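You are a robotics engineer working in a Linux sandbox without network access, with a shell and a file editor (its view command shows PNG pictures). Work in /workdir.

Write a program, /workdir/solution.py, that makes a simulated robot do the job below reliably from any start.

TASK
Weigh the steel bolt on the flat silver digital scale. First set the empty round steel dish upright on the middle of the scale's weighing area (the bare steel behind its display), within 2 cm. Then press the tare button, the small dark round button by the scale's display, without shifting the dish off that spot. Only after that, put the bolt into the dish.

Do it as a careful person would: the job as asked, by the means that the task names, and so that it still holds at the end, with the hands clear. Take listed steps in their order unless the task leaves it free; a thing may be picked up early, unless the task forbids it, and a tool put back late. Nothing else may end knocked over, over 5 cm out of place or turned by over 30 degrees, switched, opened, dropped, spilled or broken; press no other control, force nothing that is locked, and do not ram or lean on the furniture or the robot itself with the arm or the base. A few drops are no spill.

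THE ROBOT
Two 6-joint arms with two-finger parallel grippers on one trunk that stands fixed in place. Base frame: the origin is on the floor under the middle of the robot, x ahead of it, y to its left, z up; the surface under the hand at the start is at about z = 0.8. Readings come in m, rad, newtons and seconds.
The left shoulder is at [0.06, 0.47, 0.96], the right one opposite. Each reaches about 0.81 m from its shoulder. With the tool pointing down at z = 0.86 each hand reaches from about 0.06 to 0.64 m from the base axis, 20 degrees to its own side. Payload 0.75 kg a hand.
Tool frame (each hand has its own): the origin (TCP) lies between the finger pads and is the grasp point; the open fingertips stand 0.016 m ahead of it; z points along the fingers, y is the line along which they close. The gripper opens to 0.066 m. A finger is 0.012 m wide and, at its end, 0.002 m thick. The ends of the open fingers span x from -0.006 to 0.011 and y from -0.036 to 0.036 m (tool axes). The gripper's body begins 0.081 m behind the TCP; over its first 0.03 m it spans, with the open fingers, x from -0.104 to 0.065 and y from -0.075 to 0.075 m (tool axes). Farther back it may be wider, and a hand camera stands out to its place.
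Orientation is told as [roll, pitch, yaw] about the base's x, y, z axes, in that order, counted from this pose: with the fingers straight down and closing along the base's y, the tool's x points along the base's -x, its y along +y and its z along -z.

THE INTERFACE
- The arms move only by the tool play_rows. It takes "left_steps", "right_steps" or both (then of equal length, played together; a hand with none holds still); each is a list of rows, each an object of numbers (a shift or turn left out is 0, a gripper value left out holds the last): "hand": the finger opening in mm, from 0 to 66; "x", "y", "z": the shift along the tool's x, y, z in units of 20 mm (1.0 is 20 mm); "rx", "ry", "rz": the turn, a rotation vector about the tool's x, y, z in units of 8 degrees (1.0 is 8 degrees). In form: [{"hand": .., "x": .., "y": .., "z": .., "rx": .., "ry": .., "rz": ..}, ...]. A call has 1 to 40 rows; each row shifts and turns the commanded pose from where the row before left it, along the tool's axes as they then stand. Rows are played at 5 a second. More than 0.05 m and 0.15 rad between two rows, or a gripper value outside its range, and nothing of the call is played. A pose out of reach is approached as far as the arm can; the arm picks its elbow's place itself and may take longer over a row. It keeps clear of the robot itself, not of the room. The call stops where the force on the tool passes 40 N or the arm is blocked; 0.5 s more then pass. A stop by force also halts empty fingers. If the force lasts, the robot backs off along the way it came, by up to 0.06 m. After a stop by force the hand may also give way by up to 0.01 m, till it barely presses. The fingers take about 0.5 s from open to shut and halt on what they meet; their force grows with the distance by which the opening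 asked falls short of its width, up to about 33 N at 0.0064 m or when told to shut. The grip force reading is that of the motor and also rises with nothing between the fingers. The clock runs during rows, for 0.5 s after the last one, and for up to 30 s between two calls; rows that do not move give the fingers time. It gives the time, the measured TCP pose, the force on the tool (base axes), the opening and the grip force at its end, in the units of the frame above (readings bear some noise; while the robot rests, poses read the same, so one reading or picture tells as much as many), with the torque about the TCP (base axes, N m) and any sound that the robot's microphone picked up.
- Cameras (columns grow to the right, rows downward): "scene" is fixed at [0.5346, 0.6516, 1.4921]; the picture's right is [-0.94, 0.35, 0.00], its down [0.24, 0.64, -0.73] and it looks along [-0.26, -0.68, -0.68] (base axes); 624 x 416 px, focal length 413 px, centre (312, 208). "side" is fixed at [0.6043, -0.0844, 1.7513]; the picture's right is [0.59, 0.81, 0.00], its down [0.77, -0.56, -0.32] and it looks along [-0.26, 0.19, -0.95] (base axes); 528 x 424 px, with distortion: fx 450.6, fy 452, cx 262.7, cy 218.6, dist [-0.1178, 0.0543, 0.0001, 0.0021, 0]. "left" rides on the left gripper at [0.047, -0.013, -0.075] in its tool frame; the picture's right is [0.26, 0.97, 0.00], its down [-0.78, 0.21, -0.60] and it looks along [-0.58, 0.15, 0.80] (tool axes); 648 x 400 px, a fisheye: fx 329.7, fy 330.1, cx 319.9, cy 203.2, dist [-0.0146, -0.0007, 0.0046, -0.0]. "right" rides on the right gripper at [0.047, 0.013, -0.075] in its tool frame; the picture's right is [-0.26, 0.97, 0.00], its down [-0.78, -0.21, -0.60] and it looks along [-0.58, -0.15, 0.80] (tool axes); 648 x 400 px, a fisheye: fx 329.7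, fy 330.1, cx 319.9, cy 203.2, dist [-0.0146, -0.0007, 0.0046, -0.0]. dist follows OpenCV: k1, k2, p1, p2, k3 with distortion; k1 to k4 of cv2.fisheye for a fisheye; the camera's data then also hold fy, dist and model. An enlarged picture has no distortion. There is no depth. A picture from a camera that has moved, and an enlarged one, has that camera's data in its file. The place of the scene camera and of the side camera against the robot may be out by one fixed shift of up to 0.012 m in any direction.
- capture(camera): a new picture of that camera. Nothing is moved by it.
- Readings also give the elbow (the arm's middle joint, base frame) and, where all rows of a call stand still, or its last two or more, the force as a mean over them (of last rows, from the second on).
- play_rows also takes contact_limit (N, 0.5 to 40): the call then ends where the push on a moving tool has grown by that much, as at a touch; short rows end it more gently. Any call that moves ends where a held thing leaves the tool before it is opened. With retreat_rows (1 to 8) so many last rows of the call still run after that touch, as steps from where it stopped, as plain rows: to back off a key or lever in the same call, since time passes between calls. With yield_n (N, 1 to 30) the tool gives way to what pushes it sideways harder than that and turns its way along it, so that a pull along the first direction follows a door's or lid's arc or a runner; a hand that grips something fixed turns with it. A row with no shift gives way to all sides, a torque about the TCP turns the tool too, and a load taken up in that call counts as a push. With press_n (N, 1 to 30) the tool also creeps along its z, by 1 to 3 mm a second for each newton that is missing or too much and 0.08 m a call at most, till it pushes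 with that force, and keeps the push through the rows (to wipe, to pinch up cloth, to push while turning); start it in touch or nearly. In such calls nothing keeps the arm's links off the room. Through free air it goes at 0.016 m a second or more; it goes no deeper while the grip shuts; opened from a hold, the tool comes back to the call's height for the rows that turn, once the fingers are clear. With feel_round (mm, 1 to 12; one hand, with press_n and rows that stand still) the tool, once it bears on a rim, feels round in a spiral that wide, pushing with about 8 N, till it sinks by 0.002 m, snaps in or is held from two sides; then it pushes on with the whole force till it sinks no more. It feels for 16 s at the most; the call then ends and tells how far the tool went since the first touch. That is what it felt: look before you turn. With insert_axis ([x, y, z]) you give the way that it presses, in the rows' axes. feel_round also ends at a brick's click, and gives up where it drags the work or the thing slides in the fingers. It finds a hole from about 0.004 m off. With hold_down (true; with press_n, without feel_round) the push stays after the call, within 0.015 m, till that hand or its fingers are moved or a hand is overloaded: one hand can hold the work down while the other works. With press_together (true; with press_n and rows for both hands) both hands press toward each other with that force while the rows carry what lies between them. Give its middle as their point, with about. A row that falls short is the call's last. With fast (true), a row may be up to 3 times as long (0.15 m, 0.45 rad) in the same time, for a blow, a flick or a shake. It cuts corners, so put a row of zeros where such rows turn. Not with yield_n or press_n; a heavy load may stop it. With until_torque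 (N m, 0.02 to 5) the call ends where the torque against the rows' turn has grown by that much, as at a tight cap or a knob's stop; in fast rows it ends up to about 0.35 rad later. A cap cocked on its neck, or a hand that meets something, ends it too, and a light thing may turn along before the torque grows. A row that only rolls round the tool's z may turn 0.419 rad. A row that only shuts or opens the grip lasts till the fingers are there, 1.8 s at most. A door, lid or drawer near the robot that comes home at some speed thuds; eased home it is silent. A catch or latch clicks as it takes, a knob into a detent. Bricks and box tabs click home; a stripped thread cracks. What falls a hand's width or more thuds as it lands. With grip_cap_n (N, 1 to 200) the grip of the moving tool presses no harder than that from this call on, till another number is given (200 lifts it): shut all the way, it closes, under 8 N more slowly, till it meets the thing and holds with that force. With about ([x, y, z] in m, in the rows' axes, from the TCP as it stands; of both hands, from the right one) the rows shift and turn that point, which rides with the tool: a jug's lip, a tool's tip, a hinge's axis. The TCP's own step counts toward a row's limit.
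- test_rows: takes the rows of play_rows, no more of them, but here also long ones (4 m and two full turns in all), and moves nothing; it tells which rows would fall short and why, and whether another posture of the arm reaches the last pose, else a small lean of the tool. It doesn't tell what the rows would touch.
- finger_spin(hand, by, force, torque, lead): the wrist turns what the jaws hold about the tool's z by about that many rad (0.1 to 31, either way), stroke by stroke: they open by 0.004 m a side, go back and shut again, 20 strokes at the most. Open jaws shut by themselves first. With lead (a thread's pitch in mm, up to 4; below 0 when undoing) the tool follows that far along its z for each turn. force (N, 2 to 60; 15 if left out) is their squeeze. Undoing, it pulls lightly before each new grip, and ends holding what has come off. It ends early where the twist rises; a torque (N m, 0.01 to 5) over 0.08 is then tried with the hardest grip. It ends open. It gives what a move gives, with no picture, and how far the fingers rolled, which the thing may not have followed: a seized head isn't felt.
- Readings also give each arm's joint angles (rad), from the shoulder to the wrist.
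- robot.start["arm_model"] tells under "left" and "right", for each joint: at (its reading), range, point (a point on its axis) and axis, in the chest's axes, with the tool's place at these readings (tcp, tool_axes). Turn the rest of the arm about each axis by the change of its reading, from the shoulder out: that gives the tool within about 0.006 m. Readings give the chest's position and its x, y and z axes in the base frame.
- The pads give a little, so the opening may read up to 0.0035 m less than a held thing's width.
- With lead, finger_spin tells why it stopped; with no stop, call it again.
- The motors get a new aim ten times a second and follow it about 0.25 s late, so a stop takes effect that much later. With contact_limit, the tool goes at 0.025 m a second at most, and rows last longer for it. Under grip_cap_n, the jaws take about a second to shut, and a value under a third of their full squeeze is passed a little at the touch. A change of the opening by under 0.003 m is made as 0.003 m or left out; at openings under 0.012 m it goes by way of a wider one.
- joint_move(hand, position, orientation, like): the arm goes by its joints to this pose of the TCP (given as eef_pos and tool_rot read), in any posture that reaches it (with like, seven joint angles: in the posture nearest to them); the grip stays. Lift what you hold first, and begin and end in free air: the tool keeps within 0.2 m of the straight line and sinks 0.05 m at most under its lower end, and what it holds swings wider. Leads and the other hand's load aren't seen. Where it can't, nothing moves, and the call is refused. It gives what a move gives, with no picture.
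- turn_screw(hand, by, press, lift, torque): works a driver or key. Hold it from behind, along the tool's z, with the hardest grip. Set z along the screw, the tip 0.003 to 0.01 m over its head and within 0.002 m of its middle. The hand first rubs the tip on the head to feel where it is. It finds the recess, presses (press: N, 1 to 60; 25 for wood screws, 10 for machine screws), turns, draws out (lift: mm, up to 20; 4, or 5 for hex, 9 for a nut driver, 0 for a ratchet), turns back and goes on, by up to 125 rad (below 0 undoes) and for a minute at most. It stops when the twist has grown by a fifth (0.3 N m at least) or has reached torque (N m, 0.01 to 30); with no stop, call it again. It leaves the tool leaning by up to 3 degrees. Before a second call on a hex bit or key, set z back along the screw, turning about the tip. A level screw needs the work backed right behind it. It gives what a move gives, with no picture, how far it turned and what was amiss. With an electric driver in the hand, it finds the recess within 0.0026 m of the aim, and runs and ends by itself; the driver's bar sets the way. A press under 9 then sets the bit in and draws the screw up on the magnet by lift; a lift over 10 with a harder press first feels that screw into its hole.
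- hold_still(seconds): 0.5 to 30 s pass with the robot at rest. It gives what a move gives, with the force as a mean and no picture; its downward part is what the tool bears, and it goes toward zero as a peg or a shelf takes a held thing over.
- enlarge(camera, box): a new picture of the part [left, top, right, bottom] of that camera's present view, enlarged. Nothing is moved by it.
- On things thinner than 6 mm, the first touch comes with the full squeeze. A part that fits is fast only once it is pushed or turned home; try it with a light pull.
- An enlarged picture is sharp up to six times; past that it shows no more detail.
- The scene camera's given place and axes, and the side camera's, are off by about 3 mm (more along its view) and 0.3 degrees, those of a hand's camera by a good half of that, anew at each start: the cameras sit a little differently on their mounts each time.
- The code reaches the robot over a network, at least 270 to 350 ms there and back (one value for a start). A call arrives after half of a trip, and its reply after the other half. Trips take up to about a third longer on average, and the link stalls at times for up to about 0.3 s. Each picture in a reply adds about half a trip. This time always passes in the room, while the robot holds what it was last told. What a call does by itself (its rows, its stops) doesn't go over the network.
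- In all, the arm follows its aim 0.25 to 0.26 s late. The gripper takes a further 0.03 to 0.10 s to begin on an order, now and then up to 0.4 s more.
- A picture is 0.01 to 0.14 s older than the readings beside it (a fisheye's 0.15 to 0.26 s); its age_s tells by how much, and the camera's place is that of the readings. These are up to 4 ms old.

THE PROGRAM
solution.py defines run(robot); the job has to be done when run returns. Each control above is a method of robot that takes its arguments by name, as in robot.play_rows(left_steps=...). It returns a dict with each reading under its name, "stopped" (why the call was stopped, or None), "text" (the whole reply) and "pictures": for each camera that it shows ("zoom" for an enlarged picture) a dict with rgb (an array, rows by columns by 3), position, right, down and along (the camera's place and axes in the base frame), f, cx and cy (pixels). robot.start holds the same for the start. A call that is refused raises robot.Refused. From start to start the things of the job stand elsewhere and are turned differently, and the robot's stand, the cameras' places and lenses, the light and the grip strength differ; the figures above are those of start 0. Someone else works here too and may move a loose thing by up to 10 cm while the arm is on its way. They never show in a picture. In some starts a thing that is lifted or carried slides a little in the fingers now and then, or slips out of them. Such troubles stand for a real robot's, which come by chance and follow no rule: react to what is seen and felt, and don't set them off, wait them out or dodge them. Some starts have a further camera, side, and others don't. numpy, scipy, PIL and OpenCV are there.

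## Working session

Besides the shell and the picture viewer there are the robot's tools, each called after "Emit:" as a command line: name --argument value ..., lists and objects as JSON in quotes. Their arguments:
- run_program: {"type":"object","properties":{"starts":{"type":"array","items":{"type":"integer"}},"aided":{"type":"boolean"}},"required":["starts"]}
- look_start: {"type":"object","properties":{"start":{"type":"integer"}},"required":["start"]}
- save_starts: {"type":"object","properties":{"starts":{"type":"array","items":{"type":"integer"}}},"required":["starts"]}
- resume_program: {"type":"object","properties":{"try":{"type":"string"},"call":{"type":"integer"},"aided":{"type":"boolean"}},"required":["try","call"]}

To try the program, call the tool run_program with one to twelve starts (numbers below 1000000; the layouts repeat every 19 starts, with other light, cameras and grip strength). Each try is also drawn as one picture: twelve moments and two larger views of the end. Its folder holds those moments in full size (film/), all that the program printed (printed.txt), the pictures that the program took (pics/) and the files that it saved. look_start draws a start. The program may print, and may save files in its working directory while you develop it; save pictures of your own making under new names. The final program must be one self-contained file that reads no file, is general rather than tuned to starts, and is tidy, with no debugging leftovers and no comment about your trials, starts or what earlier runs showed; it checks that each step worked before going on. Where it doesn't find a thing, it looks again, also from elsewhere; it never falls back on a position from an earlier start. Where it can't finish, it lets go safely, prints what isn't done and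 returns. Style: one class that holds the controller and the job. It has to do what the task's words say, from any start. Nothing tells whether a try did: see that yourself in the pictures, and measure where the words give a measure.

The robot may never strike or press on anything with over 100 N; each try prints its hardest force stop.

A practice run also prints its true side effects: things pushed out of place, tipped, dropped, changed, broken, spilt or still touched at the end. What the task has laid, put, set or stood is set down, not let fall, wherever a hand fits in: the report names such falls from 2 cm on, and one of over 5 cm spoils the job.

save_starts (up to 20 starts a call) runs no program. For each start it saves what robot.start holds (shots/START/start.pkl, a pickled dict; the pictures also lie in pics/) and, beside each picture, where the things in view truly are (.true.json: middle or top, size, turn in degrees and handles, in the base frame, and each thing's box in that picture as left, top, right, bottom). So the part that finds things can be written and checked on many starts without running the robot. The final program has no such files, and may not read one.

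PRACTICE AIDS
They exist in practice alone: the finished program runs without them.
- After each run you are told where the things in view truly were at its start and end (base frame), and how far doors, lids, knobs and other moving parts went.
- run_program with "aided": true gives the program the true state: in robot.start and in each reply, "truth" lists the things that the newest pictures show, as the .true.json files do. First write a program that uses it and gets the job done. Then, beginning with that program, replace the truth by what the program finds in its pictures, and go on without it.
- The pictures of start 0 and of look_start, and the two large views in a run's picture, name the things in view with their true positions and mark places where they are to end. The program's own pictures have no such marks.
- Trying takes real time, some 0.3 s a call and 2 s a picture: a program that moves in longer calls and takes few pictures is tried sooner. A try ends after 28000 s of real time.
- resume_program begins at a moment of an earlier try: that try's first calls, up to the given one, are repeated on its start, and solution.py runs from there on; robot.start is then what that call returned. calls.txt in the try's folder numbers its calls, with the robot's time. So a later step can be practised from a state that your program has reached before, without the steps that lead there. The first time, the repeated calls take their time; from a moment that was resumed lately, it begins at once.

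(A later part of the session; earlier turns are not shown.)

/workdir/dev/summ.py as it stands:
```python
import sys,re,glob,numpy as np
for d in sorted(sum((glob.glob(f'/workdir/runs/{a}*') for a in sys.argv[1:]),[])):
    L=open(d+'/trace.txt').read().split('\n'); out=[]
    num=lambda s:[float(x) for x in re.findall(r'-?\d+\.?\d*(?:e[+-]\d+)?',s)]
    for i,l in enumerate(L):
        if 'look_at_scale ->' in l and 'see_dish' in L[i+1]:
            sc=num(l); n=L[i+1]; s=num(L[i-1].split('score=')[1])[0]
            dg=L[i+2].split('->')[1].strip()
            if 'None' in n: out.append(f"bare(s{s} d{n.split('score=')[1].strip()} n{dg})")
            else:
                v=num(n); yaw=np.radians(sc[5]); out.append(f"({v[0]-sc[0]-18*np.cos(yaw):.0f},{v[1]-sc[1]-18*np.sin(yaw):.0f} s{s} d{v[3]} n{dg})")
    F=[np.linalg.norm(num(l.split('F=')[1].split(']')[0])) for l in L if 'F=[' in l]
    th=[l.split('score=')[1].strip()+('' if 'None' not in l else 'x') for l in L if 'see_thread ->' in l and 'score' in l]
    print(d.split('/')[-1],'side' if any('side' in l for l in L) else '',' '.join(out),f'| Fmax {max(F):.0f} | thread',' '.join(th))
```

```bash
cd /workdir/dev; python3 summ.py 014 | cut -c1-420; sed -n 1,150p ../runs/014_start67/trace.txt | cut -c1-190
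```

```text
014_start64  bare(s1.17 d0.29 n1) (-12,0 s1.26 d0.95 n3) (9,-0 s1.24 d1.01 n3) (10,0 s1.24 d1.03 n1) (10,-0 s1.37 d0.99 n2) | Fmax 33 | thread 0.60 0.62 0.58 0.73
014_start65  bare(s1.25 d0.37 n1) (-5,-3 s1.23 d1.09 n3) (-6,-3 s1.19 d1.1 n1) (-4,-2 s1.32 d1.19 n2) | Fmax 30 | thread 0.62 0.66 0.61 0.73
014_start66  bare(s1.0 d0.33 n1) (-8,-9 s1.12 d1.05 n3) (-9,-9 s1.02 d0.93 n1) (-9,-11 s1.34 d0.88 n2) | Fmax 34 | thread 0.60 0.52 0.47 0.24x 0.64
014_start67 side bare(s1.16 d0.27 n1) bare(s1.13 d0.44 n2) (-31,11 s1.17 d1.15 n3) (1,2 s1.21 d1.13 n3) (-5,-3 s1.2 d0.99 n1) (-1,1 s1.23 d1.11 n1) (0,2 s1.23 d1.14 n1) (0,2 s1.25 d1.13 n1) (-0,2 s1.25 d1.07 n1) (0,1 s1.23 d1.13 n1) (-0,1 s1.23 d1.11 n1) (0,1 s1.25 d1.11 n1) (-0,1 s1.24 d1.09 n1) (1,3 s1.23 d1.1 n1) (1,3 s1.23 d1.1 n1) (0,1 s1.25 d1.11 n1) | Fmax 29 | thread 0.14x 0.20x 0.20x 0.22x 0.19x 0.22x 0.42x 
014_start68 side bare(s1.42 d0.47 n1) (-3,4 s1.1 d1.13 n3) (-4,4 s1.0 d1.1 n1) (-2,4 s1.26 d1.26 n2) | Fmax 29 | thread 0.74 0.77 0.75 0.78
014_start69  bare(s1.28 d0.36 n1) (-7,2 s1.24 d1.08 n3) (-8,2 s1.14 d1.07 n1) (-10,1 s1.15 d0.97 n2) | Fmax 30 | thread 0.47 0.56 0.52 0.76
014_start70  bare(s1.28 d0.39 n1) (-9,1 s1.34 d0.94 n3) (-9,1 s1.3 d0.98 n1) (-8,-0 s1.21 d1.14 n2) | Fmax 31 | thread 0.54 0.53 0.48 0.82
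014_start71  bare(s1.18 d0.40 n1) (-0,4 s1.19 d1.02 n3) (-0,4 s1.18 d0.98 n1) (1,5 s1.24 d1.29 n2) | Fmax 32 | thread 0.83 0.81 0.75 0.83
014_start72  bare(s1.46 d0.52 n1) (1,5 s1.51 d1.15 n3) (2,4 s1.45 d1.12 n1) (-1,3 s1.3 d0.96 n2) | Fmax 24 | thread 0.67 0.70 0.63 0.26x 0.80
014_start73  bare(s1.08 d0.26 n1) (-7,1 s1.1 d1.07 n3) (-8,1 s1.0 d0.92 n1) (-8,1 s1.46 d0.99 n1) bare(s1.39 d0.61 n2) (5,-1 s1.01 d1.02 n2) | Fmax 29 | thread 0.57 0.62 0.14x 0.25x 0.15x 0.26x 0.62 0.66 0.61 0.22x 0.16x 0.23x
014_start74  bare(s1.22 d0.39 n1) (-16,13 s1.25 d0.87 n3) (9,-3 s1.21 d1.12 n3) (8,-3 s1.16 d1.03 n1) (7,-4 s1.37 d1.0 n2) | Fmax 29 | thread 0.79 0.74 0.67 0.81
014_start75  bare(s1.22 d0.36 n1) (-8,5 s1.26 d1.16 n3) (-10,5 s1.26 d1.01 n1) (-8,5 s1.32 d1.08 n1) (-9,5 s1.31 d1.03 n2) | Fmax 27 | thread 0.34x 0.22x 0.23x 0.83 0.80 0.10x 0.14x 0.15x 0.28x 0.80 0.79 0.70 0.75
1 t=4 inspect/find_scale/overviews/park l p=[ 242.5  379.4 1061.3] F=[9.6, -7.2, 4.6] op=0.0659  lag=[ 2.5 -0.6  1.3]
2 t=6 inspect/find_scale/overviews/park r p=[ 239.9 -379.5 1059.7] F=[8.5, 5.1, 6.7] op=0.0659  lag=[-0.1  0.5 -0.3]
3 PIC[0] inspect/find_scale/overviews/capture scene 
    see_scale -> ([402.9  -0.9 817.9], rot[ 0.1  0.1 -0.7]) score=1.44 
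4 t=11 inspect/view r p=[305.3   4.3 981.6] F=[-10.9, -22.2, -6.7] op=0.0659  lag=[ 0.6 -1.3  0.3]
5 PIC[1] inspect/look_at_scale/capture right 
    see_scale -> ([405.5 -12.2 811. ], rot[ 1.8  1.4 -4.1]) score=1.16 
    look_at_scale ->  ([410.6 -11.6 818. ], rot[-0.  -0.  -0.7]) skew rot[-1.8 -1.4  3.4]
    see_dish -> None score=0.27 
    count_digits -> 1 
    inspect -> None centred=False tared=False loaded=False presses=[]
6 t=16 move_dish/find_dish/overviews/park r p=[ 241.8 -377.6 1060.3] F=[8.1, 6.4, 4.8] op=0.0659  lag=[1.8 2.4 0.3]
7 PIC[2] move_dish/find_dish/overviews/capture scene 
    see_dish -> [ 348.3 -260.6  800. ] score=1.21 
8 t=18 move_dish/take_dish/view r p=[ 272.5 -293.1  982.9] F=[0.8, -2.7, 7.0] op=0.0659  lag=[ 0.2 -0.9  5.1]
9 PIC[3] move_dish/take_dish/capture right 
    see_dish -> [ 353.1 -260.1  800. ] score=1.17 
10 t=21 move_dish/take_dish r p=[ 311.5 -333.6  888.2] F=[1.3, 1.9, 6.4] op=0.045  lag=[2.3 2.5 5.3]
11 PIC[4] move_dish/take_dish/capture right 
    see_dish -> [ 371.2 -263.8  800. ] score=0.58 
    feel goal [ 327.2 -322.6  834. ]
12 t=24 move_dish/take_dish/feel/feel r p=[ 320.3 -330.8  862.9] F=[-4.5, -1.5, 4.3] op=0.045  lag=[-1.1  1.8  3. ]
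13 t=25 move_dish/take_dish/feel/feel r p=[ 322.5 -330.9  857.4] F=[-5.9, -1.7, 3.6] op=0.045  lag=[-1.5  0.9  3.1]
14 t=26 move_dish/take_dish/feel/feel r p=[ 325.  -329.9  852.2] F=[-2.9, -2.6, 5.1] op=0.045  lag=[-0.   0.1  3.5]
15 t=28 move_dish/take_dish/feel/feel r p=[ 326.2 -328.2  846.6] F=[-3.3, -3.6, 5.6] op=0.045  lag=[0.2 0.  3.6]
16 t=29 move_dish/take_dish/feel/feel r p=[ 327.5 -326.6  841. ] F=[-1.1, -2.3, 6.1] op=0.045  lag=[ 0.4 -0.2  3.6]
17 t=30 move_dish/take_dish/feel/feel r p=[ 328.4 -324.7  835.3] F=[-1.4, -2.8, 7.4] op=0.045  lag=[ 0.3 -0.1  3.5]
18 t=32 move_dish/take_dish/feel/feel r p=[ 328.2 -323.2  832.7] F=[-3.3, -4.0, 4.6] op=0.045  lag=[-0.3  0.7  3.4]
19 t=34 move_dish/take_dish/grip/set_opening r p=[ 329.5 -322.5  832.9] F=[-0.5, -2.6, 3.8] op=0.0035 
20 t=36 move_dish/lift r p=[ 324.  -324.8  886. ] F=[1.6, -0.4, -6.4] op=0.0029  lag=[-4.5 -0.9 -7.9]
21 t=40 move_dish r p=[436.7 -88.8 878.8] F=[-14.3, -18.9, 0.4] op=0.0022  lag=[ 3.4 -7.2 -1.1]
22 PIC[5] move_dish/capture scene 
    see_dish -> None score=0.57 
    feel goal [433.3 -81.6 838.9]
23 t=42 move_dish/feel/feel r p=[438.9 -86.5 865.4] F=[0.0, -5.7, 7.8] op=0.0024  lag=[ 5.6 -4.9  6.5]
24 t=44 move_dish/feel/feel r p=[437.  -83.2 862.9] F=[3.9, -4.9, 8.6] op=0.0024  lag=[ 8.7 -6.4  6.5]
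25 t=45 move_dish/feel/feel r p=[436.4 -82.9 860.7] F=[2.4, -5.8, 7.5] op=0.0026  lag=[ 8.1 -6.1  6.8]
26 t=46 move_dish/feel/feel r p=[436.5 -82.7 858.6] F=[3.3, -5.5, 8.7] op=0.0027  lag=[ 8.2 -5.9  7.2]
27 t=48 move_dish/feel/feel r p=[436.  -83.5 855.4] F=[2.8, -5.1, 7.4] op=0.0029  lag=[ 7.7 -6.7  6.5]
28 t=49 move_dish/feel/feel r p=[435.7 -83.1 853.2] F=[2.7, -5.6, 9.4] op=0.0029  lag=[ 7.4 -6.3  6.8]
29 t=51 move_dish/feel/feel r p=[435.8 -82.9 853.2] F=[3.2, -5.8, 12.7] op=0.0029  lag=[ 7.5 -6.1  9.3]
30 t=52 move_dish/feel/feel r p=[435.9 -82.9 853.2] F=[3.4, -5.0, 6.3] op=0.0029  lag=[ 7.6 -6.1  3. ]
31 t=54 move_dish/release/set_opening r p=[430.3 -77.2 853.5] F=[0.6, -0.6, 3.1] op=0.0358 
32 t=56 move_dish/release r p=[ 426.2 -106.6  913.4] F=[-0.7, 0.3, -8.6] op=0.0358  lag=[ -2.1  -0.7 -16.7]
33 t=58 inspect/view r p=[314.6  -6.  985. ] F=[-11.0, -21.0, -6.7] op=0.0659  lag=[ 2.3 -1.   3.8]
34 PIC[6] inspect/look_at_scale/capture right 
    see_scale -> ([432.4 111.3 817.7], rot[  1.2   1.7 -14.4]) score=1.13 
    look_at_scale ->  ([417.5 125.6 818. ], rot[ 0.1 -0.  -5.3]) skew rot[-1.2 -1.7  9.2]
    see_dish -> None score=0.44 
    count_digits -> 2 
    inspect -> None centred=False tared=False loaded=False presses=[]
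35 t=63 move_dish/find_dish/overviews/park r p=[ 241.2 -378.4 1060.6] F=[7.9, 6.5, 4.4] op=0.0659  lag=[1.2 1.6 0.6]
36 PIC[7] move_dish/find_dish/overviews/capture scene 
    see_dish -> [395.   -4.2 800. ] score=1.02 
37 t=68 move_dish/take_dish/view r p=[284.   -6.2 953.9] F=[-3.6, -16.3, -1.3] op=0.0659  lag=[ 2.4 -2.3  0.6]
38 PIC[8] move_dish/take_dish/capture right 
    see_dish -> [394.5 -20.8 800. ] score=0.96 
39 t=70 move_dish/take_dish r p=[336.1 -88.1 870.2] F=[6.7, 14.4, -3.8] op=0.045  lag=[ 0.3 -1.1 -9.7]
40 PIC[9] move_dish/take_dish/capture right 
    see_dish -> [415.  -23.8 800. ] score=0.48 
    feel goal [369.8 -82.9 834. ]
41 t=73 move_dish/take_dish/feel/feel r p=[354.9 -88.5 860.6] F=[-7.6, -11.1, 3.0] op=0.045  lag=[ 0.7 -1.9  2.6]
42 t=74 move_dish/take_dish/feel/feel r p=[358.  -84.9 856.2] F=[-7.4, -10.9, 3.5] op=0.045  lag=[ 0.3 -1.3  2.8]
43 t=76 move_dish/take_dish/feel/feel r p=[360.3 -84.1 851.1] F=[-6.6, -10.3, 3.9] op=0.045  lag=[-0.2 -1.1  3. ]
44 t=77 move_dish/take_dish/feel/feel r p=[363.9 -83.3 846.1] F=[-6.2, -10.3, 3.3] op=0.045  lag=[ 0.7 -1.   3.3]
45 t=78 move_dish/take_dish/feel/feel r p=[365.9 -82.4 840.4] F=[-7.4, -10.5, 3.8] op=0.045  lag=[-0.1 -0.7  2.9]
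46 t=80 move_dish/take_dish/feel/feel r p=[368.5 -82.1 835. ] F=[-7.3, -10.4, 3.7] op=0.045  lag=[-0.2 -1.   2.8]
47 t=81 move_dish/take_dish/feel/feel r p=[369.6 -82.  832.6] F=[-7.2, -10.6, 4.5] op=0.045  lag=[-0.2 -1.2  2.5]
48 t=83 move_dish/take_dish/grip/set_opening r p=[373.4 -82.  834.1] F=[-3.0, -7.9, 3.9] op=0.0034 
49 t=85 move_dish/lift r p=[369.  -86.6 874.2] F=[0.4, 0.1, -12.7] op=0.0024  lag=[ -0.8  -5.8 -20.9]
50 t=88 move_dish r p=[446.6  52.6 875.2] F=[-15.3, -19.8, -3.5] op=0.0024  lag=[-0.7 -2.3 -5.9]
51 PIC[10] move_dish/capture scene 
    see_dish -> None score=0.58 
    feel goal [447.3  54.9 840.1]
52 t=90 move_dish/feel/feel r p=[448.1  55.  861.2] F=[3.0, 3.9, 3.9] op=0.0024  lag=[0.8 0.1 1.1]
53 t=92 move_dish/feel/feel r p=[448.3  54.6 859.6] F=[3.0, 4.5, 3.8] op=0.0024  lag=[ 1.8 -0.3  2. ]
54 t=93 move_dish/feel/feel r p=[448.7  54.5 858.2] F=[-6.1, -7.9, 2.4] op=0.0024  lag=[ 2.2 -0.4  3.1]
55 t=94 move_dish/feel/feel r p=[448.7  54.5 857.9] F=[-1.2, -1.8, 4.0] op=0.0024  lag=[ 2.2 -0.4  5.3]
56 t=96 move_dish/feel/feel r p=[449.1  54.5 857.7] F=[1.0, 0.8, 6.5] op=0.0024  lag=[ 2.6 -0.4  7.6]
57 t=97 move_dish/feel/feel r p=[449.5  54.2 856.1] F=[-2.8, -4.3, 5.9] op=0.0026  lag=[ 3.  -0.7  8.5]
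58 t=99 move_dish/feel/feel r p=[450.4  55.2 855.7] F=[1.4, 2.0, 9.4] op=0.0026  lag=[ 3.9  0.3 10.6]
59 t=100 move_dish/feel/feel r p=[450.3  55.1 855.9] F=[-7.8, -11.6, 0.2] op=0.0024  lag=[3.8 0.2 3.2]
60 t=102 move_dish/release/set_opening r p=[449.2  54.  855. ] F=[-5.5, -8.4, 1.8] op=0.0365 
61 t=104 move_dish/release r p=[420.8  26.2 907.9] F=[14.4, 17.9, -2.4] op=0.0365  lag=[  3.4  -1.3 -19.9]
62 t=106 inspect/view r p=[298.2  90.7 959.5] F=[-8.6, -24.0, -5.6] op=0.0659  lag=[ 5.1 -2.4  0.7]
63 PIC[11] inspect/look_at_scale/capture right 
    see_scale -> ([431.6 108.3 808.1], rot[  0.8   0.6 -15. ]) score=1.17 
    look_at_scale ->  ([417.5 125.6 818. ], rot[ 0.1 -0.  -5.3]) skew rot[-1.2 -1.7  9.2]
    see_dish -> [404.7 134.9 818. ] score=1.15 
    count_digits -> 3 
    inspect -> None centred=False tared=False loaded=False presses=[]
64 t=112 move_dish/find_dish/overviews/park r p=[ 242.8 -379.  1059.7] F=[7.4, 6.4, 3.5] op=0.0659  lag=[ 2.8  1.  -0.3]
65 PIC[12] move_dish/find_dish/overviews/capture scene 
    see_dish -> [432.6 148.8 800. ] score=0.98 
66 t=117 move_dish/take_dish/view r p=[307.5 121.2 951. ] F=[-4.7, -23.4, -2.2] op=0.0659  lag=[ 2.9 -3.5  0.1]
67 PIC[13] move_dish/take_dish/capture right 
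    see_dish -> [405.6 105.8 818. ] score=0.56 
68 t=119 move_dish/take_dish r p=[348.9  39.3 880.8] F=[7.5, 20.2, -4.1] op=0.045  lag=[  2.1  -0.3 -17.1]
69 PIC[14] move_dish/take_dish/capture right 
    see_dish -> [422.6 114.9 818. ] score=0.34 
    feel goal [379.1  49.7 852. ]
70 t=122 move_dish/take_dish/feel/feel r p=[364.2  44.3 878.1] F=[-9.2, -19.6, 0.4] op=0.045  lag=[ 0.6 -1.8  2.1]
71 t=123 move_dish/take_dish/feel/feel r p=[367.7  47.  873.7] F=[-8.8, -20.2, 0.5] op=0.045  lag=[ 0.4 -1.9  2.2]
72 t=125 move_dish/take_dish/feel/feel r p=[370.7  48.2 868.4] F=[-8.6, -15.5, 2.1] op=0.045  lag=[ 0.6 -1.3  2.2]
73 t=126 move_dish/take_dish/feel/feel r p=[373.2  49.5 865.2] F=[-9.9, -17.9, 3.1] op=0.045  lag=[ 0.4 -0.7  4.3]
74 t=127 move_dish/take_dish/feel/feel r p=[377.   50.1 859.6] F=[-8.5, -17.4, 3.1] op=0.0451  lag=[ 1.5 -0.7  4. ]
75 t=129 move_dish/take_dish/feel/feel r p=[379.8  50.5 854.9] F=[-6.8, -14.2, 4.1] op=0.0453  lag=[ 1.5 -1.   4.6]
76 t=130 move_dish/take_dish/feel/feel r p=[381.3  51.2 850.3] F=[-9.5, -19.4, 3.3] op=0.0451  lag=[ 1.6 -0.6  2.8]
77 t=132 move_dish/take_dish/grip/set_opening r p=[385.7  53.7 855.2] F=[1.9, 4.0, 5.1] op=0.0024 
78 t=134 move_dish/lift r p=[379.4  43.8 864.8] F=[-0.2, 0.4, -12.3] op=0.0022  lag=[ -0.3  -8.  -33.4]
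79 t=136 move_dish r p=[478.1  41.6 881.6] F=[-15.4, -21.1, -3.2] op=0.0024  lag=[ 0.8 -2.4 -2.6]
    feel goal [477.3  44.  843.2]
80 t=138 move_dish/feel/feel r p=[479.6  43.5 867.7] F=[2.7, 3.7, 5.4] op=0.0022  lag=[ 2.3 -0.5  4.5]
81 t=140 move_dish/feel/feel r p=[480.4  43.  865.2] F=[6.4, 7.2, 5.6] op=0.0022  lag=[ 5.4 -1.5  4.5]
82 t=141 move_dish/feel/feel r p=[480.1  42.8 863.5] F=[11.7, 13.2, 8.5] op=0.0026  lag=[ 5.1 -1.7  5.3]
83 t=142 move_dish/feel/feel r p=[480.4  43.  863.4] F=[10.1, 11.8, 10.1] op=0.0026  lag=[ 5.4 -1.5  7.7]
84 t=144 move_dish/feel/feel r p=[480.1  43.  863.5] F=[-5.5, -8.2, 1.2] op=0.0026  lag=[ 5.1 -1.5  3.1]
85 t=145 move_dish/release/set_opening r p=[478.1  42.8 860.4] F=[6.7, 8.1, 3.7] op=0.0365 
86 t=148 move_dish/release r p=[449.7  16.7 917.5] F=[15.8, 19.4, -1.0] op=0.0365  lag=[  3.8  -0.5 -18. ]
87 t=150 inspect/view r p=[295.9  91.6 959.4] F=[-8.6, -22.8, -5.7] op=0.0659  lag=[ 2.8 -1.5  0.6]
88 PIC[15] inspect/look_at_scale/capture right 
    see_scale -> ([433.  109.2 806.6], rot[  1.5  -0.1 -14.2]) score=1.21 
    look_at_scale ->  ([417.5 125.6 818. ], rot[ 0.1 -0.  -5.3]) skew rot[-1.2 -1.7  9.2]
    see_dish -> [436.2 125.7 818. ] score=1.13 
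    count_digits -> 3 
    inspect -> None centred=True tared=False loaded=False presses=[]
89 t=153 press_tare/view r p=[322.1  72.3 878.7] F=[-6.9, -15.4, -0.3] op=0.044  lag=[0.5 0.1 2.2]
90 PIC[16] press_tare/capture right 
    see_button -> [339.2  77.5 820.9] score=0.91 
91 t=155 press_tare/set_opening r p=[322.3  72.4 878.6] F=[-3.9, -8.7, 1.3] op=0.0 
    feel goal [341.3  79.2 828. ]
92 t=158 press_tare/feel/feel r p=[340.9  77.5 844.4] F=[-12.1, -22.0, 0.8] op=0.0  lag=[-0.4 -1.7  2.4]
93 t=159 press_tare/feel/feel r p=[342.6  80.4 842.5] F=[-13.3, -25.6, 0.7] op=0.0  lag=[ 0.9 -0.4  2. ]
94 t=160 press_tare/feel/feel r p=[342.8  80.4 842.4] F=[-6.2, -10.6, 1.8] op=0.0  lag=[ 1.1 -0.4  3.4]
95 t=162 press_tare/feel/feel r p=[342.9  80.4 842.2] F=[-4.9, -8.1, 2.8] op=0.0  lag=[ 1.2 -0.4  4.7]
96 t=163 press_tare/feel/feel r p=[343.1  81.  841.4] F=[-1.0, -2.9, 4.7] op=0.0  lag=[1.4 0.2 5.4]
97 t=164 press_tare/feel/feel r p=[343.5  81.5 840.9] F=[2.4, 4.4, 4.1] op=0.0  lag=[1.8 0.7 6.4]
98 t=166 press_tare/feel/feel r p=[343.5  81.  838.3] F=[-7.4, -13.3, 2.7] op=0.0  lag=[1.8 0.2 5.3]
99 t=167 press_tare/feel/feel r p=[343.8  81.5 838. ] F=[1.9, 5.7, 5.9] op=0.0  lag=[2.1 0.7 6.5]
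100 t=169 press_tare/feel/feel r p=[343.8  81.5 837.3] F=[-4.9, -8.3, 4.8] op=0.0 heard: click lag=[2.1 0.7 7.3]
101 t=170 press_tare r p=[343.7  81.7 836.8] F=[-2.4, -2.6, 7.1] op=0.0  lag=[2.  0.9 8.3]
102 t=173 press_tare/lift r p=[344.3  80.6 893.9] F=[-9.5, -18.0, -3.8] op=0.0  lag=[ 2.6 -0.2 -8.1]
103 t=175 inspect/view r p=[296.   92.4 938.7] F=[11.2, 26.0, 2.4] op=0.0659  lag=[  2.9  -0.7 -20.1]
104 PIC[17] inspect/look_at_scale/capture right 
    see_scale -> ([434.1 109.1 809. ], rot[  2.6   0.3 -14.1]) score=1.20 
    look_at_scale ->  ([417.5 125.6 818. ], rot[ 0.1 -0.  -5.3]) skew rot[-1.2 -1.7  9.2]
    see_dish -> [430.7 120.5 818. ] score=0.99 
    count_digits -> 1 
    inspect -> None centred=True tared=True loaded=False presses=[True]
105 t=180 move_bolt/find_bolt/overviews/park r p=[ 241.7 -379.9 1058.2] F=[9.0, 7.1, 4.9] op=0.0659  lag=[ 1.7  0.1 -1.8]
```

View /workdir/runs/014_start67/film.png

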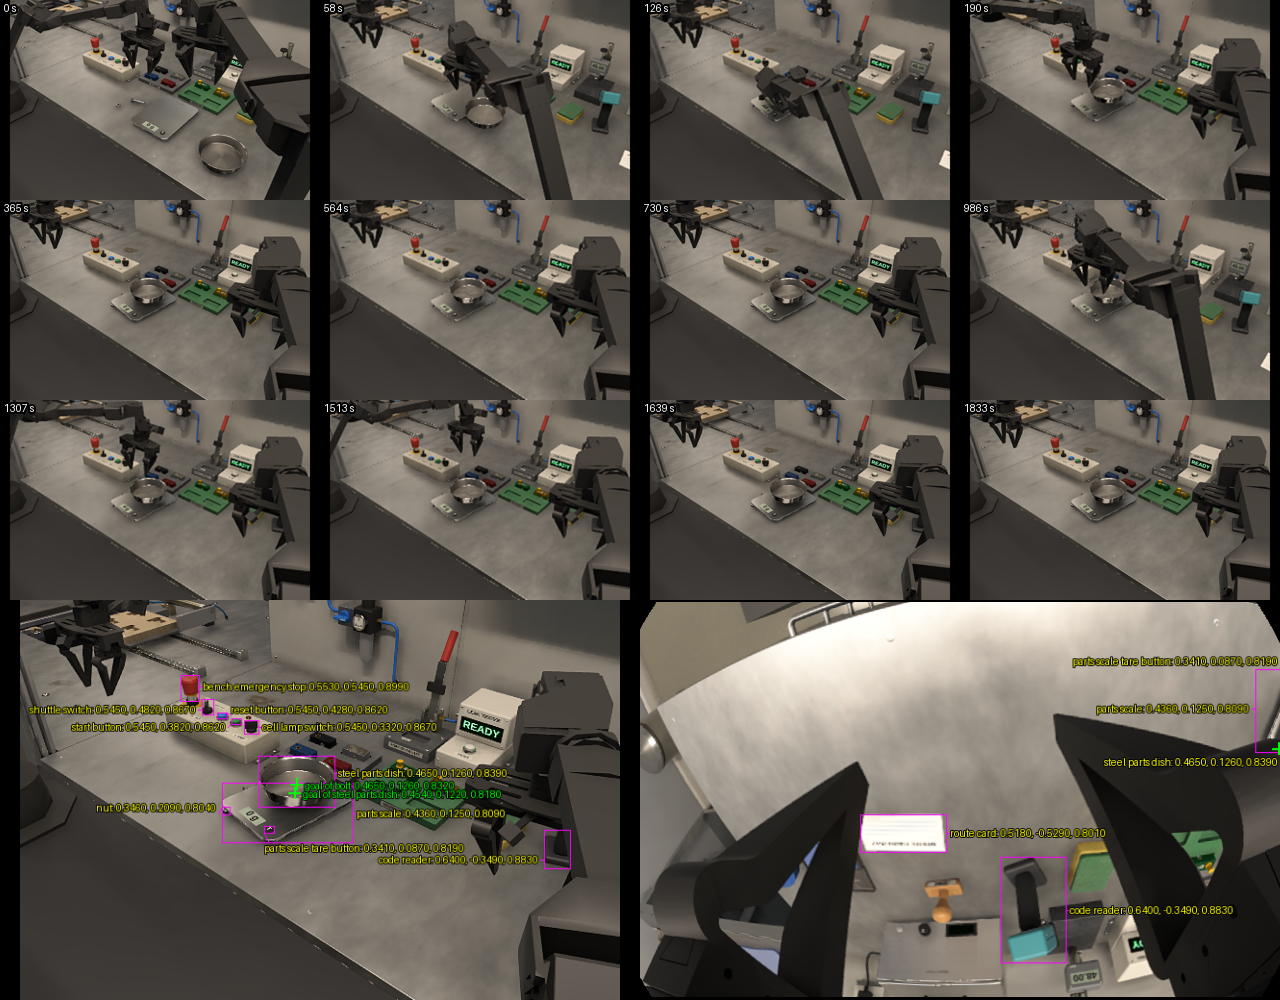

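```bash
cd /workdir/dev; cat show2.py; python3 show2.py 014_start67 1 2 2 4 5 7
```

```text
import sys, pickle
from lib import *
run, scale, cols = sys.argv[1], float(sys.argv[2]), int(sys.argv[3])
L=pickle.load(open(f'/workdir/runs/{run}/log2.pkl','rb'))
ims=[]
for i in map(int,sys.argv[4:]):
    im=L[i]['pic']['rgb']; c=np.zeros((424,648,3),np.uint8)
    s=min(424/im.shape[0],648/im.shape[1],1); im=cv2.resize(im,None,fx=s,fy=s); c[:im.shape[0],:im.shape[1]]=im
    ims.append(label(cv2.resize(c,None,fx=scale,fy=scale,interpolation=cv2.INTER_AREA),f"{i} {L[i]['tag'][-40:]} {L[i]['cam']}"))
tile(ims,cols)
```

View /workdir/dev/m1.png

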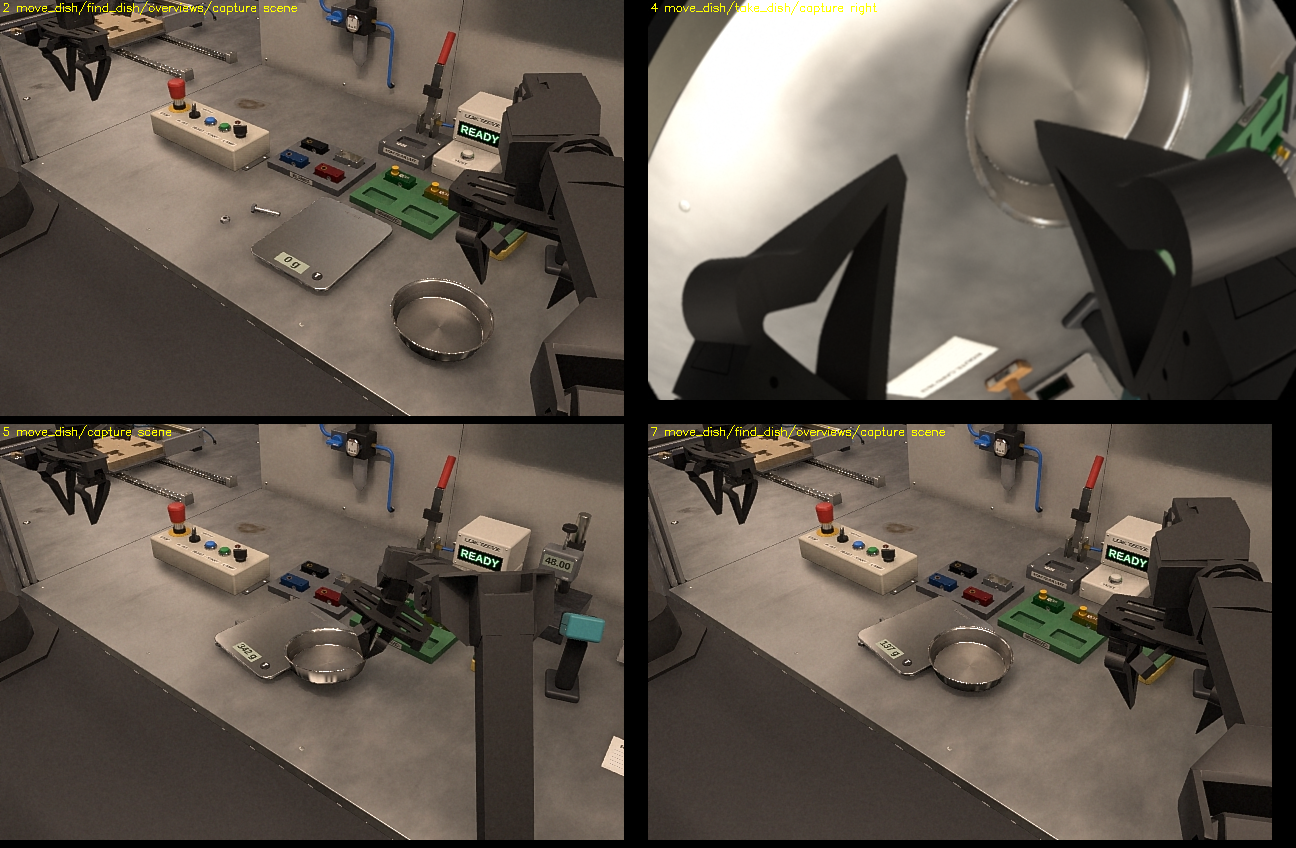

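```bash
cd /workdir/dev; cat lib.py | head -40; for d in ../runs/00[789]_* ../runs/01[0134]_*; do echo "$(basename $d) $(grep -E 'move_dish/take_dish/grip|move_dish/lift| move_dish [rl] |move_dish/release/set_op' $d/trace.txt | sed -E 's/.*p=\[ *[-0-9.]+ +[-0-9.]+ +([0-9.]+) *\].*op=([0-9.]+).*/\1:\2/' | tr '\n' ' ')"; done
```

```text
import numpy as np, cv2, json, pickle
def load_pic(path):
    p=json.load(open(path+'.json'))
    p={k:(np.array(v) if isinstance(v,list) else v) for k,v in p.items()}
    p['rgb']=cv2.cvtColor(cv2.imread(path+'.png'),cv2.COLOR_BGR2RGB)
    return p
def truth(s):
    T={}
    for c in ('scene','left','right','side'):
        try:
            for t in json.load(open(f'/workdir/shots/{s}/pics/000_{c}.true.json'))['things']: T.setdefault(t['name'],t)
        except FileNotFoundError: pass
    return T
def start(s): return pickle.load(open(f'/workdir/shots/{s}/start.pkl','rb'))
def project(p,X):
    X=np.asarray(X,float)
    R=np.array([p['right'],p['down'],p['along']])
    c=(X-p['position'])@R.T
    m=p.get('model')
    if m=='fisheye':
        r=np.hypot(c[...,0],c[...,1])+1e-12; th=np.arctan2(r,c[...,2]); k=p['dist']
        d=th*(1+k[0]*th**2+k[1]*th**4+k[2]*th**6+k[3]*th**8)/r
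        x,y=c[...,0]*d,c[...,1]*d
    else:
        x,y=c[...,0]/c[...,2],c[...,1]/c[...,2]
        if m=='radial':
            k1,k2,p1,p2,k3=p['dist']; r2=x*x+y*y; g=1+k1*r2+k2*r2**2+k3*r2**3
            x,y=x*g+2*p1*x*y+p2*(r2+2*x*x),y*g+p1*(r2+2*y*y)+2*p2*x*y
    return np.stack([p['f']*x+p['cx'],p.get('fy',p['f'])*y+p['cy']],-1)
def rect(p,c,half,z,res):
    # up = +x, left = +y
    n=int(2*half/res); a=(np.arange(n)-(n-1)/2)*res
    X=np.stack(np.broadcast_arrays(c[0]-a[:,None],c[1]-a[None,:],z),-1)
    uv=project(p,X).astype(np.float32)-0.5
    return cv2.remap(p['rgb'],uv[...,0],uv[...,1],cv2.INTER_LINEAR)
def save(f,im): cv2.imwrite(f,cv2.cvtColor(im,cv2.COLOR_RGB2BGR) if im.ndim==3 else im)
def grid(im,step):
    im=im.copy(); n=im.shape[0]
    for k in range(-20,21):
        v=int(round((n-1)/2+k*step))
007_start40 832.4:0.0034 878.7:0.0034 877.:0.0034 850.3:0.0364 
007_start41 833.3:0.0029 886.6:0.0023 877.2:0.0025 851.3:0.0365 852.7:0.0023 889.2:0.0023 897.2:0.0023 855.3:0.0364 853.5:0.0023 891.1:0.0023 896.7:0.0023 859.8:0.0364 856.2:0.0023 891.7:0.0023 900.3:0.0023 857.9:0.0364 856.2:0.0023 891.8:0.0023 898.8:0.0023 857.6:0.0364 854.3:0.0023 889.9:0.0023 896.5:0.0023 856.8:0.0364 856.:0.0023 889.3:0.0023 897.7:0.0023 856.1:0.0364 854.4:0.0023 889.2:0.0023 896.8:0.0023 852.8:0.0364 855.9:0.0023 889.5:0.0023 897.4:0.0023 856.:0.0364 852.7:0.0025 891.6:0.0025 893.1:0.0023 857.8:0.0364 854.:0.0025 891.5:0.0025 894.8:0.0023 859.3:0.0364 854.8:0.0023 888.9:0.0023 895.2:0.0023 853.:0.0364 855.5:0.0023 889.3:0.0023 895.1:0.0023 860.6:0.0364 853.8:0.0023 886.7:0.0023 892.8:0.0023 852.6:0.0364 853.4:0.0023 886.1:0.0023 893.3:0.0023 852.4:0.0364 853.6:0.0023 886.1:0.0023 893.3:0.0023 852.8:0.0364 
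007_start42 833.4:0.0026 886.6:0.0026 880.1:0.0026 849.9:0.0365 
007_start44 832.1:0.0023 882.9:0.0023 876.4:0.0023 858.4:0.0363 851.2:0.0035 881.4:0.0035 896.1:0.0035 851.5:0.0363 
007_start45 832.:0.0026 877.2:0.0026 876.3:0.0026 848.5:0.0365 851.5:0.0026 880.7:0.0026 895.5:0.0026 849.2:0.0365 
007_start48 832.7:0.003 885.4:0.003 876.9:0.003 853.1:0.036 854.6:0.0036 894.5:0.0036 900.7:0.0036 857.1:0.0356 852.3:0.0036 892.6:0.0036 897.8:0.0036 855.2:0.0356 854.5:0.0024 891.9:0.0024 900.:0.0024 856.8:0.0364 854.3:0.0024 893.4:0.0024 900.2:0.0024 854.5:0.0364 853.:0.0024 892.4:0.0024 898.2:0.0024 854.9:0.0364 854.6:0.0024 894.2:0.0024 899.6:0.0024 857.:0.0364 854.9:0.0024 893.3:0.0024 900.:0.0024 855.3:0.0364 853.2:0.0024 892.3:0.0024 898.5:0.0024 857.8:0.0364 853.7:0.0024 892.6:0.0024 899.3:0.0024 856.3:0.0364 854.5:0.0024 893.3:0.0024 899.8:0.0024 857.1:0.0364 855.7:0.0024 895.9:0.0024 900.3:0.0024 859.4:0.0364 856.1:0.0024 896.6:0.0024 901.8:0.0024 859.3:0.0364 854.3:0.0024 894.1:0.0024 900.:0.0024 856.6:0.0364 855.7:0.0024 894.8:0.0024 900.3:0.0024 858.6:0.0364 852.6:0.0024 891.6:0.0024 898.2:0.0024 856.4:0.0364 
007_start49 833.1:0.0025 883.:0.0025 878.9:0.0025 856.2:0.0363 
007_start50 830.7:0.0042 876.2:0.0039 873.4:0.0039 847.8:0.0358 
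008_start41 833.5:0.0025 886.1:0.0023 877.6:0.0023 853.1:0.0364 854.2:0.0025 876.:0.0023 879.6:0.0023 857.:0.0364 
008_start46 832.:0.0023 880.1:0.0023 877.4:0.0023 855.1:0.0365 
008_start48 832.6:0.0032 885.1:0.0032 876.4:0.0032 852.5:0.0362 853.1:0.0038 873.7:0.0038 880.2:0.004 855.6:0.0358 
008_start52 834.4:0.0024 881.4:0.0024 879.:0.0024 849.7:0.0365 
008_start53 833.9:0.003 885.7:0.003 879.7:0.003 852.6:0.036 850.9:0.0024 877.2:0.0024 878.7:0.0024 853.6:0.0365 
008_start55 832.3:0.0023 878.6:0.0023 874.:0.0023 858.3:0.0364 
009_start41 834.6:0.0027 887.4:0.0023 881.2:0.0022 875.:0.0362 853.9:0.0023 870.9:0.0023 870.6:0.0023 863.5:0.0364 854.8:0.0023 875.5:0.0023 881.7:0.0023 857.3:0.0364 
009_start48 833.1:0.0032 885.7:0.0032 877.1:0.0032 852.4:0.036 
009_start53 833.6:0.0034 886.:0.0034 879.7:0.0034 852.4:0.0362 
009_start55 833.1:0.0023 880.3:0.0023 876.1:0.0023 855.1:0.0364 
010_start57 831.6:0.0039 880.4:0.0039 873.8:0.0039 848.4:0.0359 851.9:0.0037 869.6:0.0037 853.8:0.0037 848.6:0.0357 
010_start58 
011_start59 832.9:0.0025 880.6:0.0025 887.5:0.0025 832.1:0.0025 875.:0.0023 877.5:0.0023 852.8:0.0363 
011_start60 835.9:0.0024 888.5:0.0024 887.7:0.0024 833.:0.0048 879.5:0.0024 877.2:0.0024 860.1:0.0364 852.5:0.0024 872.6:0.0024 880.5:0.0024 855.5:0.0364 
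011_start62 832.2:0.0028 876.4:0.0028 881.9:0.0028 836.2:0.0053 873.7:0.0024 879.8:0.0024 859.3:0.0364 
011_start63 833.2:0.0024 879.4:0.0024 886.8:0.0024 832.1:0.0062 873.3:0.0038 876.:0.0038 855.9:0.0359 
013_start58 834.9:0.0024 883.1:0.0024 879.8:0.0024 852.6:0.0364 854.4:0.0025 870.4:0.0024 879.8:0.0024 855.3:0.0364 
013_start61 833.5:0.0023 884.2:0.0023 879.7:0.0023 850.9:0.0363 
014_start64 831.3:0.0023 878.3:0.0023 876.3:0.0023 848.7:0.0355 850.8:0.0023 861.8:0.0023 877.5:0.0023 850.9:0.0367 
014_start65 832.8:0.0023 880.9:0.0023 878.7:0.0023 853.4:0.0355 
014_start66 832.:0.0035 875.8:0.0035 873.9:0.0035 857.9:0.0364 
014_start67 832.9:0.0035 886.:0.0029 878.8:0.0022 853.5:0.0358 834.1:0.0034 874.2:0.0024 875.2:0.0024 855.:0.0365 855.2:0.0024 864.8:0.0022 881.6:0.0024 860.4:0.0365 
014_start68 832.7:0.0024 881.2:0.0024 876.6:0.0024 851.6:0.0354 
014_start69 831.6:0.0041 879.:0.0041 875.8:0.0041 849.:0.0359 
014_start70 833.:0.0041 886.7:0.0037 879.3:0.0036 853.8:0.0364 
014_start71 832.3:0.0025 879.2:0.0025 875.5:0.0025 847.5:0.0364 
014_start72 835.2:0.0026 887.3:0.0026 881.1:0.0026 853.9:0.0356 
014_start73 831.3:0.0025 874.9:0.0025 876.1:0.0025 853.2:0.0363 850.5:0.0025 866.1:0.0025 875.8:0.0025 847.3:0.0363 
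014_start74 832.9:0.0025 879.7:0.0025 877.4:0.0025 869.6:0.0364 850.6:0.0031 863.4:0.0031 875.8:0.0031 852.:0.0358 
014_start75 831.1:0.0038 881.2:0.0041 876.9:0.0041 845.6:0.036 
```

```bash
cd /workdir/dev; grep -n "" ../runs/014_start73/trace.txt | sed -n '60,200p' | grep -v "feel/feel" | cut -c1-190
```

```text
64:45 t=77 press_tare r p=[337.6   6.5 837. ] F=[1.4, 2.0, 6.4] op=0.0  lag=[0.5 2.8 7.9]
65:46 t=79 press_tare/lift r p=[335.7   1.  879.8] F=[-1.5, -1.0, -8.6] op=0.0  lag=[ -1.4  -2.7 -21.3]
66:47 t=81 inspect/view r p=[306.2  37.9 946.7] F=[-0.1, -1.0, -8.3] op=0.066  lag=[  2.4  -1.3 -23.3]
67:48 PIC[8] inspect/look_at_scale/capture right 
68:    see_scale -> ([422.3  64.  823.4], rot[ 1.9 -1.3  1. ]) score=1.00 
69:    look_at_scale ->  ([417.5  56.8 818. ], rot[-0.  0.  0.]) skew rot[-2.2  2.3 -1.3]
70:    see_dish -> [428.   58.1 818. ] score=0.92 
71:    count_digits -> 1 
72:    inspect -> None centred=True tared=True loaded=False presses=[True]
73:49 t=86 move_bolt/find_bolt/overviews/park r p=[ 241.9 -377.7 1059.1] F=[10.0, 6.4, 4.6] op=0.066  lag=[ 1.9  2.3 -0.9]
74:50 PIC[9] move_bolt/find_bolt/overviews/capture scene 
75:    see_strips -> ([460.8 173.8 808.5], [483.3 -27.2 808.5], [391.8 179.8 808.5]) score=0.27 
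76:51 t=90 move_bolt/find_bolt/view l p=[ 426.1  175.6 1001.4] F=[-13.4, 12.2, -6.1] op=0.066  lag=[0.3 1.8 2.9]
77:52 PIC[10] move_bolt/find_bolt/capture left 
78:    see_strips -> ([475.  167.  808.5], [575.5 258.5 808.5], [418.  117.5 808.5]) score=0.50 
79:53 PIC[11] move_bolt/find_bolt/see_bolt/see_thread/enlarge/enlarge left 
80:    see_thread -> ([477.1 167.1 808.5], 0) score=0.57 
81:54 t=94 move_bolt/take_bolt/view l p=[474.6 167.2 911.7] F=[-14.6, 9.4, 0.1] op=0.0301  lag=[-2.5  0.1  3.2]
82:55 PIC[12] move_bolt/take_bolt/capture left 
83:56 PIC[13] move_bolt/take_bolt/see_thread/enlarge/enlarge left 
84:    see_thread -> ([479.2 169.2 808.5], 0) score=0.62 
85:57 t=96 move_bolt/take_bolt/view l p=[480.1 165.8 863.7] F=[3.4, -2.8, 5.3] op=0.0301  lag=[ 0.9 -3.4  7.2]
86:58 PIC[14] move_bolt/take_bolt/capture left 
87:59 PIC[15] move_bolt/take_bolt/see_thread/enlarge/enlarge left 
88:    see_thread -> None score=0.14 
89:60 t=100 let_go/lift l p=[477.1 169.  926.5] F=[0.0, -0.3, -8.7] op=0.0301  lag=[ -2.1  -0.2 -17.5]
90:61 t=103 inspect/view l p=[321.9  47.5 972.4] F=[-1.3, 4.8, -6.9] op=0.066  lag=[ -0.6   0.8 -10.6]
91:62 PIC[16] inspect/look_at_scale/capture left 
92:    see_scale -> ([413.2  49.6 818.6], rot[-1.  -0.7  3.4]) score=1.46 
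93:    look_at_scale ->  ([417.5  56.8 818. ], rot[-0.  0.  0.]) skew rot[0. 0. 0.]
94:    see_dish -> [427.5  57.7 818. ] score=0.99 
95:    count_digits -> 1 
96:    see_strips -> ([492.3 110.5 840.5], [475.8  59.5 840.5], [406.8 116.5 840.5]) score=0.40 
97:63 PIC[17] inspect/see_bolt/see_thread/enlarge/enlarge left 
98:    see_thread -> None score=0.25 
99:64 PIC[18] inspect/see_bolt/see_thread/enlarge/enlarge left 
100:    see_thread -> None score=0.15 
101:65 PIC[19] inspect/see_bolt/see_thread/enlarge/enlarge left 
102:    see_thread -> None score=0.26 
103:    inspect -> None centred=True tared=True loaded=False presses=[True]
104:66 t=108 move_bolt/find_bolt/overviews/park l p=[ 241.2  380.  1059.3] F=[7.9, -6.3, 3.8] op=0.066  lag=[ 1.2  0.  -0.7]
105:67 PIC[20] move_bolt/find_bolt/overviews/capture scene 
106:    see_strips -> ([486.3 217.3 808.5], [388.8 179.8 808.5], [483.3 -27.2 808.5]) score=0.40 
107:68 t=113 move_bolt/find_bolt/view l p=[ 450.9  220.3 1001. ] F=[-13.9, 10.2, -5.8] op=0.066  lag=[-0.4  3.   2.5]
108:69 PIC[21] move_bolt/find_bolt/capture left 
109:    see_strips -> ([497.5 213.5 808.5], [464.5 117.5 808.5]) score=0.43 
110:70 PIC[22] move_bolt/find_bolt/see_bolt/see_thread/enlarge/enlarge left 
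111:    see_thread -> ([500.6 213.6 808.5], 8) score=0.62 
112:71 t=116 move_bolt/take_bolt/view l p=[497.1 213.3 910.8] F=[-15.3, 8.2, -0.2] op=0.0301  lag=[-3.5 -0.3  2.3]
113:72 PIC[23] move_bolt/take_bolt/capture left 
114:73 PIC[24] move_bolt/take_bolt/see_thread/enlarge/enlarge left 
115:    see_thread -> ([502.7 216.7 808.5], 8) score=0.66 
116:74 t=118 move_bolt/take_bolt/view l p=[502.6 212.8 863.1] F=[3.5, -2.1, 5.6] op=0.0301  lag=[-0.1 -3.9  6.6]
117:75 PIC[25] move_bolt/take_bolt/capture left 
118:76 PIC[26] move_bolt/take_bolt/see_thread/enlarge/enlarge left 
119:    see_thread -> ([504.8 219.8 808.5], 8) score=0.61 
120:    feel goal [507.3 220.1 809. ]
132:88 t=137 move_bolt/take_bolt/grip/set_opening l p=[508.1 221.1 817.4] F=[-2.1, 0.4, 2.6] op=0.0084 
133:89 t=140 move_bolt/lay_bolt/lift l p=[503.4 223.9 890.1] F=[-0.5, -0.4, -8.9] op=0.0084  lag=[ -4.1  -0.2 -18.9]
134:90 t=143 move_bolt/lay_bolt l p=[438.   61.8 895.9] F=[-13.8, 17.7, -1.0] op=0.0084  lag=[2.5 5.  3.9]
135:91 PIC[27] move_bolt/lay_bolt/capture left 
136:    see_dish -> [426.6  -4.6 818. ] score=0.54 
137:    feel goal [426.6  26.8 840. ]
143:97 t=153 move_bolt/lay_bolt/release/set_opening l p=[425.4  24.7 865.6] F=[-15.3, 19.6, -1.4] op=0.0264 
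144:98 t=156 move_bolt/lay_bolt/release l p=[422.4  27.3 941. ] F=[-11.7, 14.6, -5.9] op=0.0264  lag=[ 0.9  1.7 -7. ]
145:99 t=158 inspect/view l p=[323.7  47.  970.5] F=[12.8, -20.0, 3.4] op=0.066  lag=[  1.2   0.3 -12.5]
146:100 PIC[28] inspect/look_at_scale/capture left 
147:    see_scale -> ([413.5  48.6 818.4], rot[-1.6 -0.9  2.9]) score=1.39 
148:    look_at_scale ->  ([417.5  56.8 818. ], rot[-0.  0.  0.]) skew rot[0. 0. 0.]
149:    see_dish -> None score=0.61 
150:    count_digits -> 2 
151:    inspect -> None centred=False tared=True loaded=True presses=[True]
152:101 t=162 move_dish/find_dish/overviews/park l p=[ 239.8  379.9 1058.1] F=[7.7, -5.8, 4.5] op=0.066  lag=[-0.2 -0.1 -1.9]
153:102 PIC[29] move_dish/find_dish/overviews/capture scene 
154:    see_dish -> [419.7  -3.  800. ] score=1.06 
155:103 t=167 move_dish/take_dish/view r p=[343.4 -36.9 997.4] F=[-9.2, -14.1, -2.7] op=0.066  lag=[-0.3 -2.3  1.6]
156:104 PIC[30] move_dish/take_dish/capture right 
157:    see_dish -> [444.8  -6.3 818. ] score=0.99 
158:105 t=169 move_dish/take_dish r p=[401.7 -79.7 907.8] F=[0.5, 1.6, 5.6] op=0.045  lag=[0.8 2.6 6.9]
159:106 PIC[31] move_dish/take_dish/capture right 
160:    see_dish -> [441.4 -11.7 818. ] score=0.51 
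161:    feel goal [408.1 -69.6 852. ]
169:114 t=182 move_dish/take_dish/grip/set_opening r p=[404.2 -69.5 850.5] F=[-8.2, -5.7, 2.8] op=0.0025 
170:115 t=184 move_dish/lift r p=[400.4 -77.  866.1] F=[0.4, 0.0, -12.7] op=0.0025  lag=[ -6.   -5.2 -27.4]
171:116 t=186 move_dish r p=[437.7 -16.7 875.8] F=[-19.4, -18.7, -3.2] op=0.0025  lag=[-2.  -2.3 -3.7]
172:    feel goal [439.7 -14.4 838.5]
184:128 t=204 move_dish/release/set_opening r p=[441.4 -14.7 847.3] F=[-4.1, -4.8, 2.5] op=0.0363 
185:129 t=206 move_dish/release r p=[438.7 -43.3 904.6] F=[11.1, 11.8, -4.3] op=0.0363  lag=[ -1.    0.  -20.3]
186:130 t=208 inspect/view r p=[304.5  36.3 964.8] F=[-6.0, -14.2, -6.5] op=0.066  lag=[ 0.7 -2.9 -5.2]
187:131 PIC[32] inspect/look_at_scale/capture right 
188:    see_scale -> ([423.1  64.6 824.1], rot[ 2.1 -1.3  1.1]) score=1.01 
189:    look_at_scale ->  ([417.5  56.8 818. ], rot[-0.  0.  0.]) skew rot[-2.2  2.3 -1.3]
190:    see_dish -> [440.5  56.1 818. ] score=1.02 
191:    count_digits -> 2 
192:    see_strips -> ([379.8  34.  840.5], [492.3  40.  840.5], [477.3  13.  840.5]) score=0.33 
193:132 PIC[33] inspect/see_bolt/see_thread/enlarge/enlarge right 
194:    see_thread -> None score=0.22 
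195:133 PIC[34] inspect/see_bolt/see_thread/enlarge/enlarge right 
196:    see_thread -> None score=0.16 
197:134 PIC[35] inspect/see_bolt/see_thread/enlarge/enlarge right 
198:    see_thread -> None score=0.23 
199:    inspect -> None centred=True tared=True loaded=True presses=[True]
200:135 t=215 park r p=[ 242.  -379.4 1059.6] F=[8.6, 5.9, 3.3] op=0.066  lag=[ 2.   0.6 -0.4]
```

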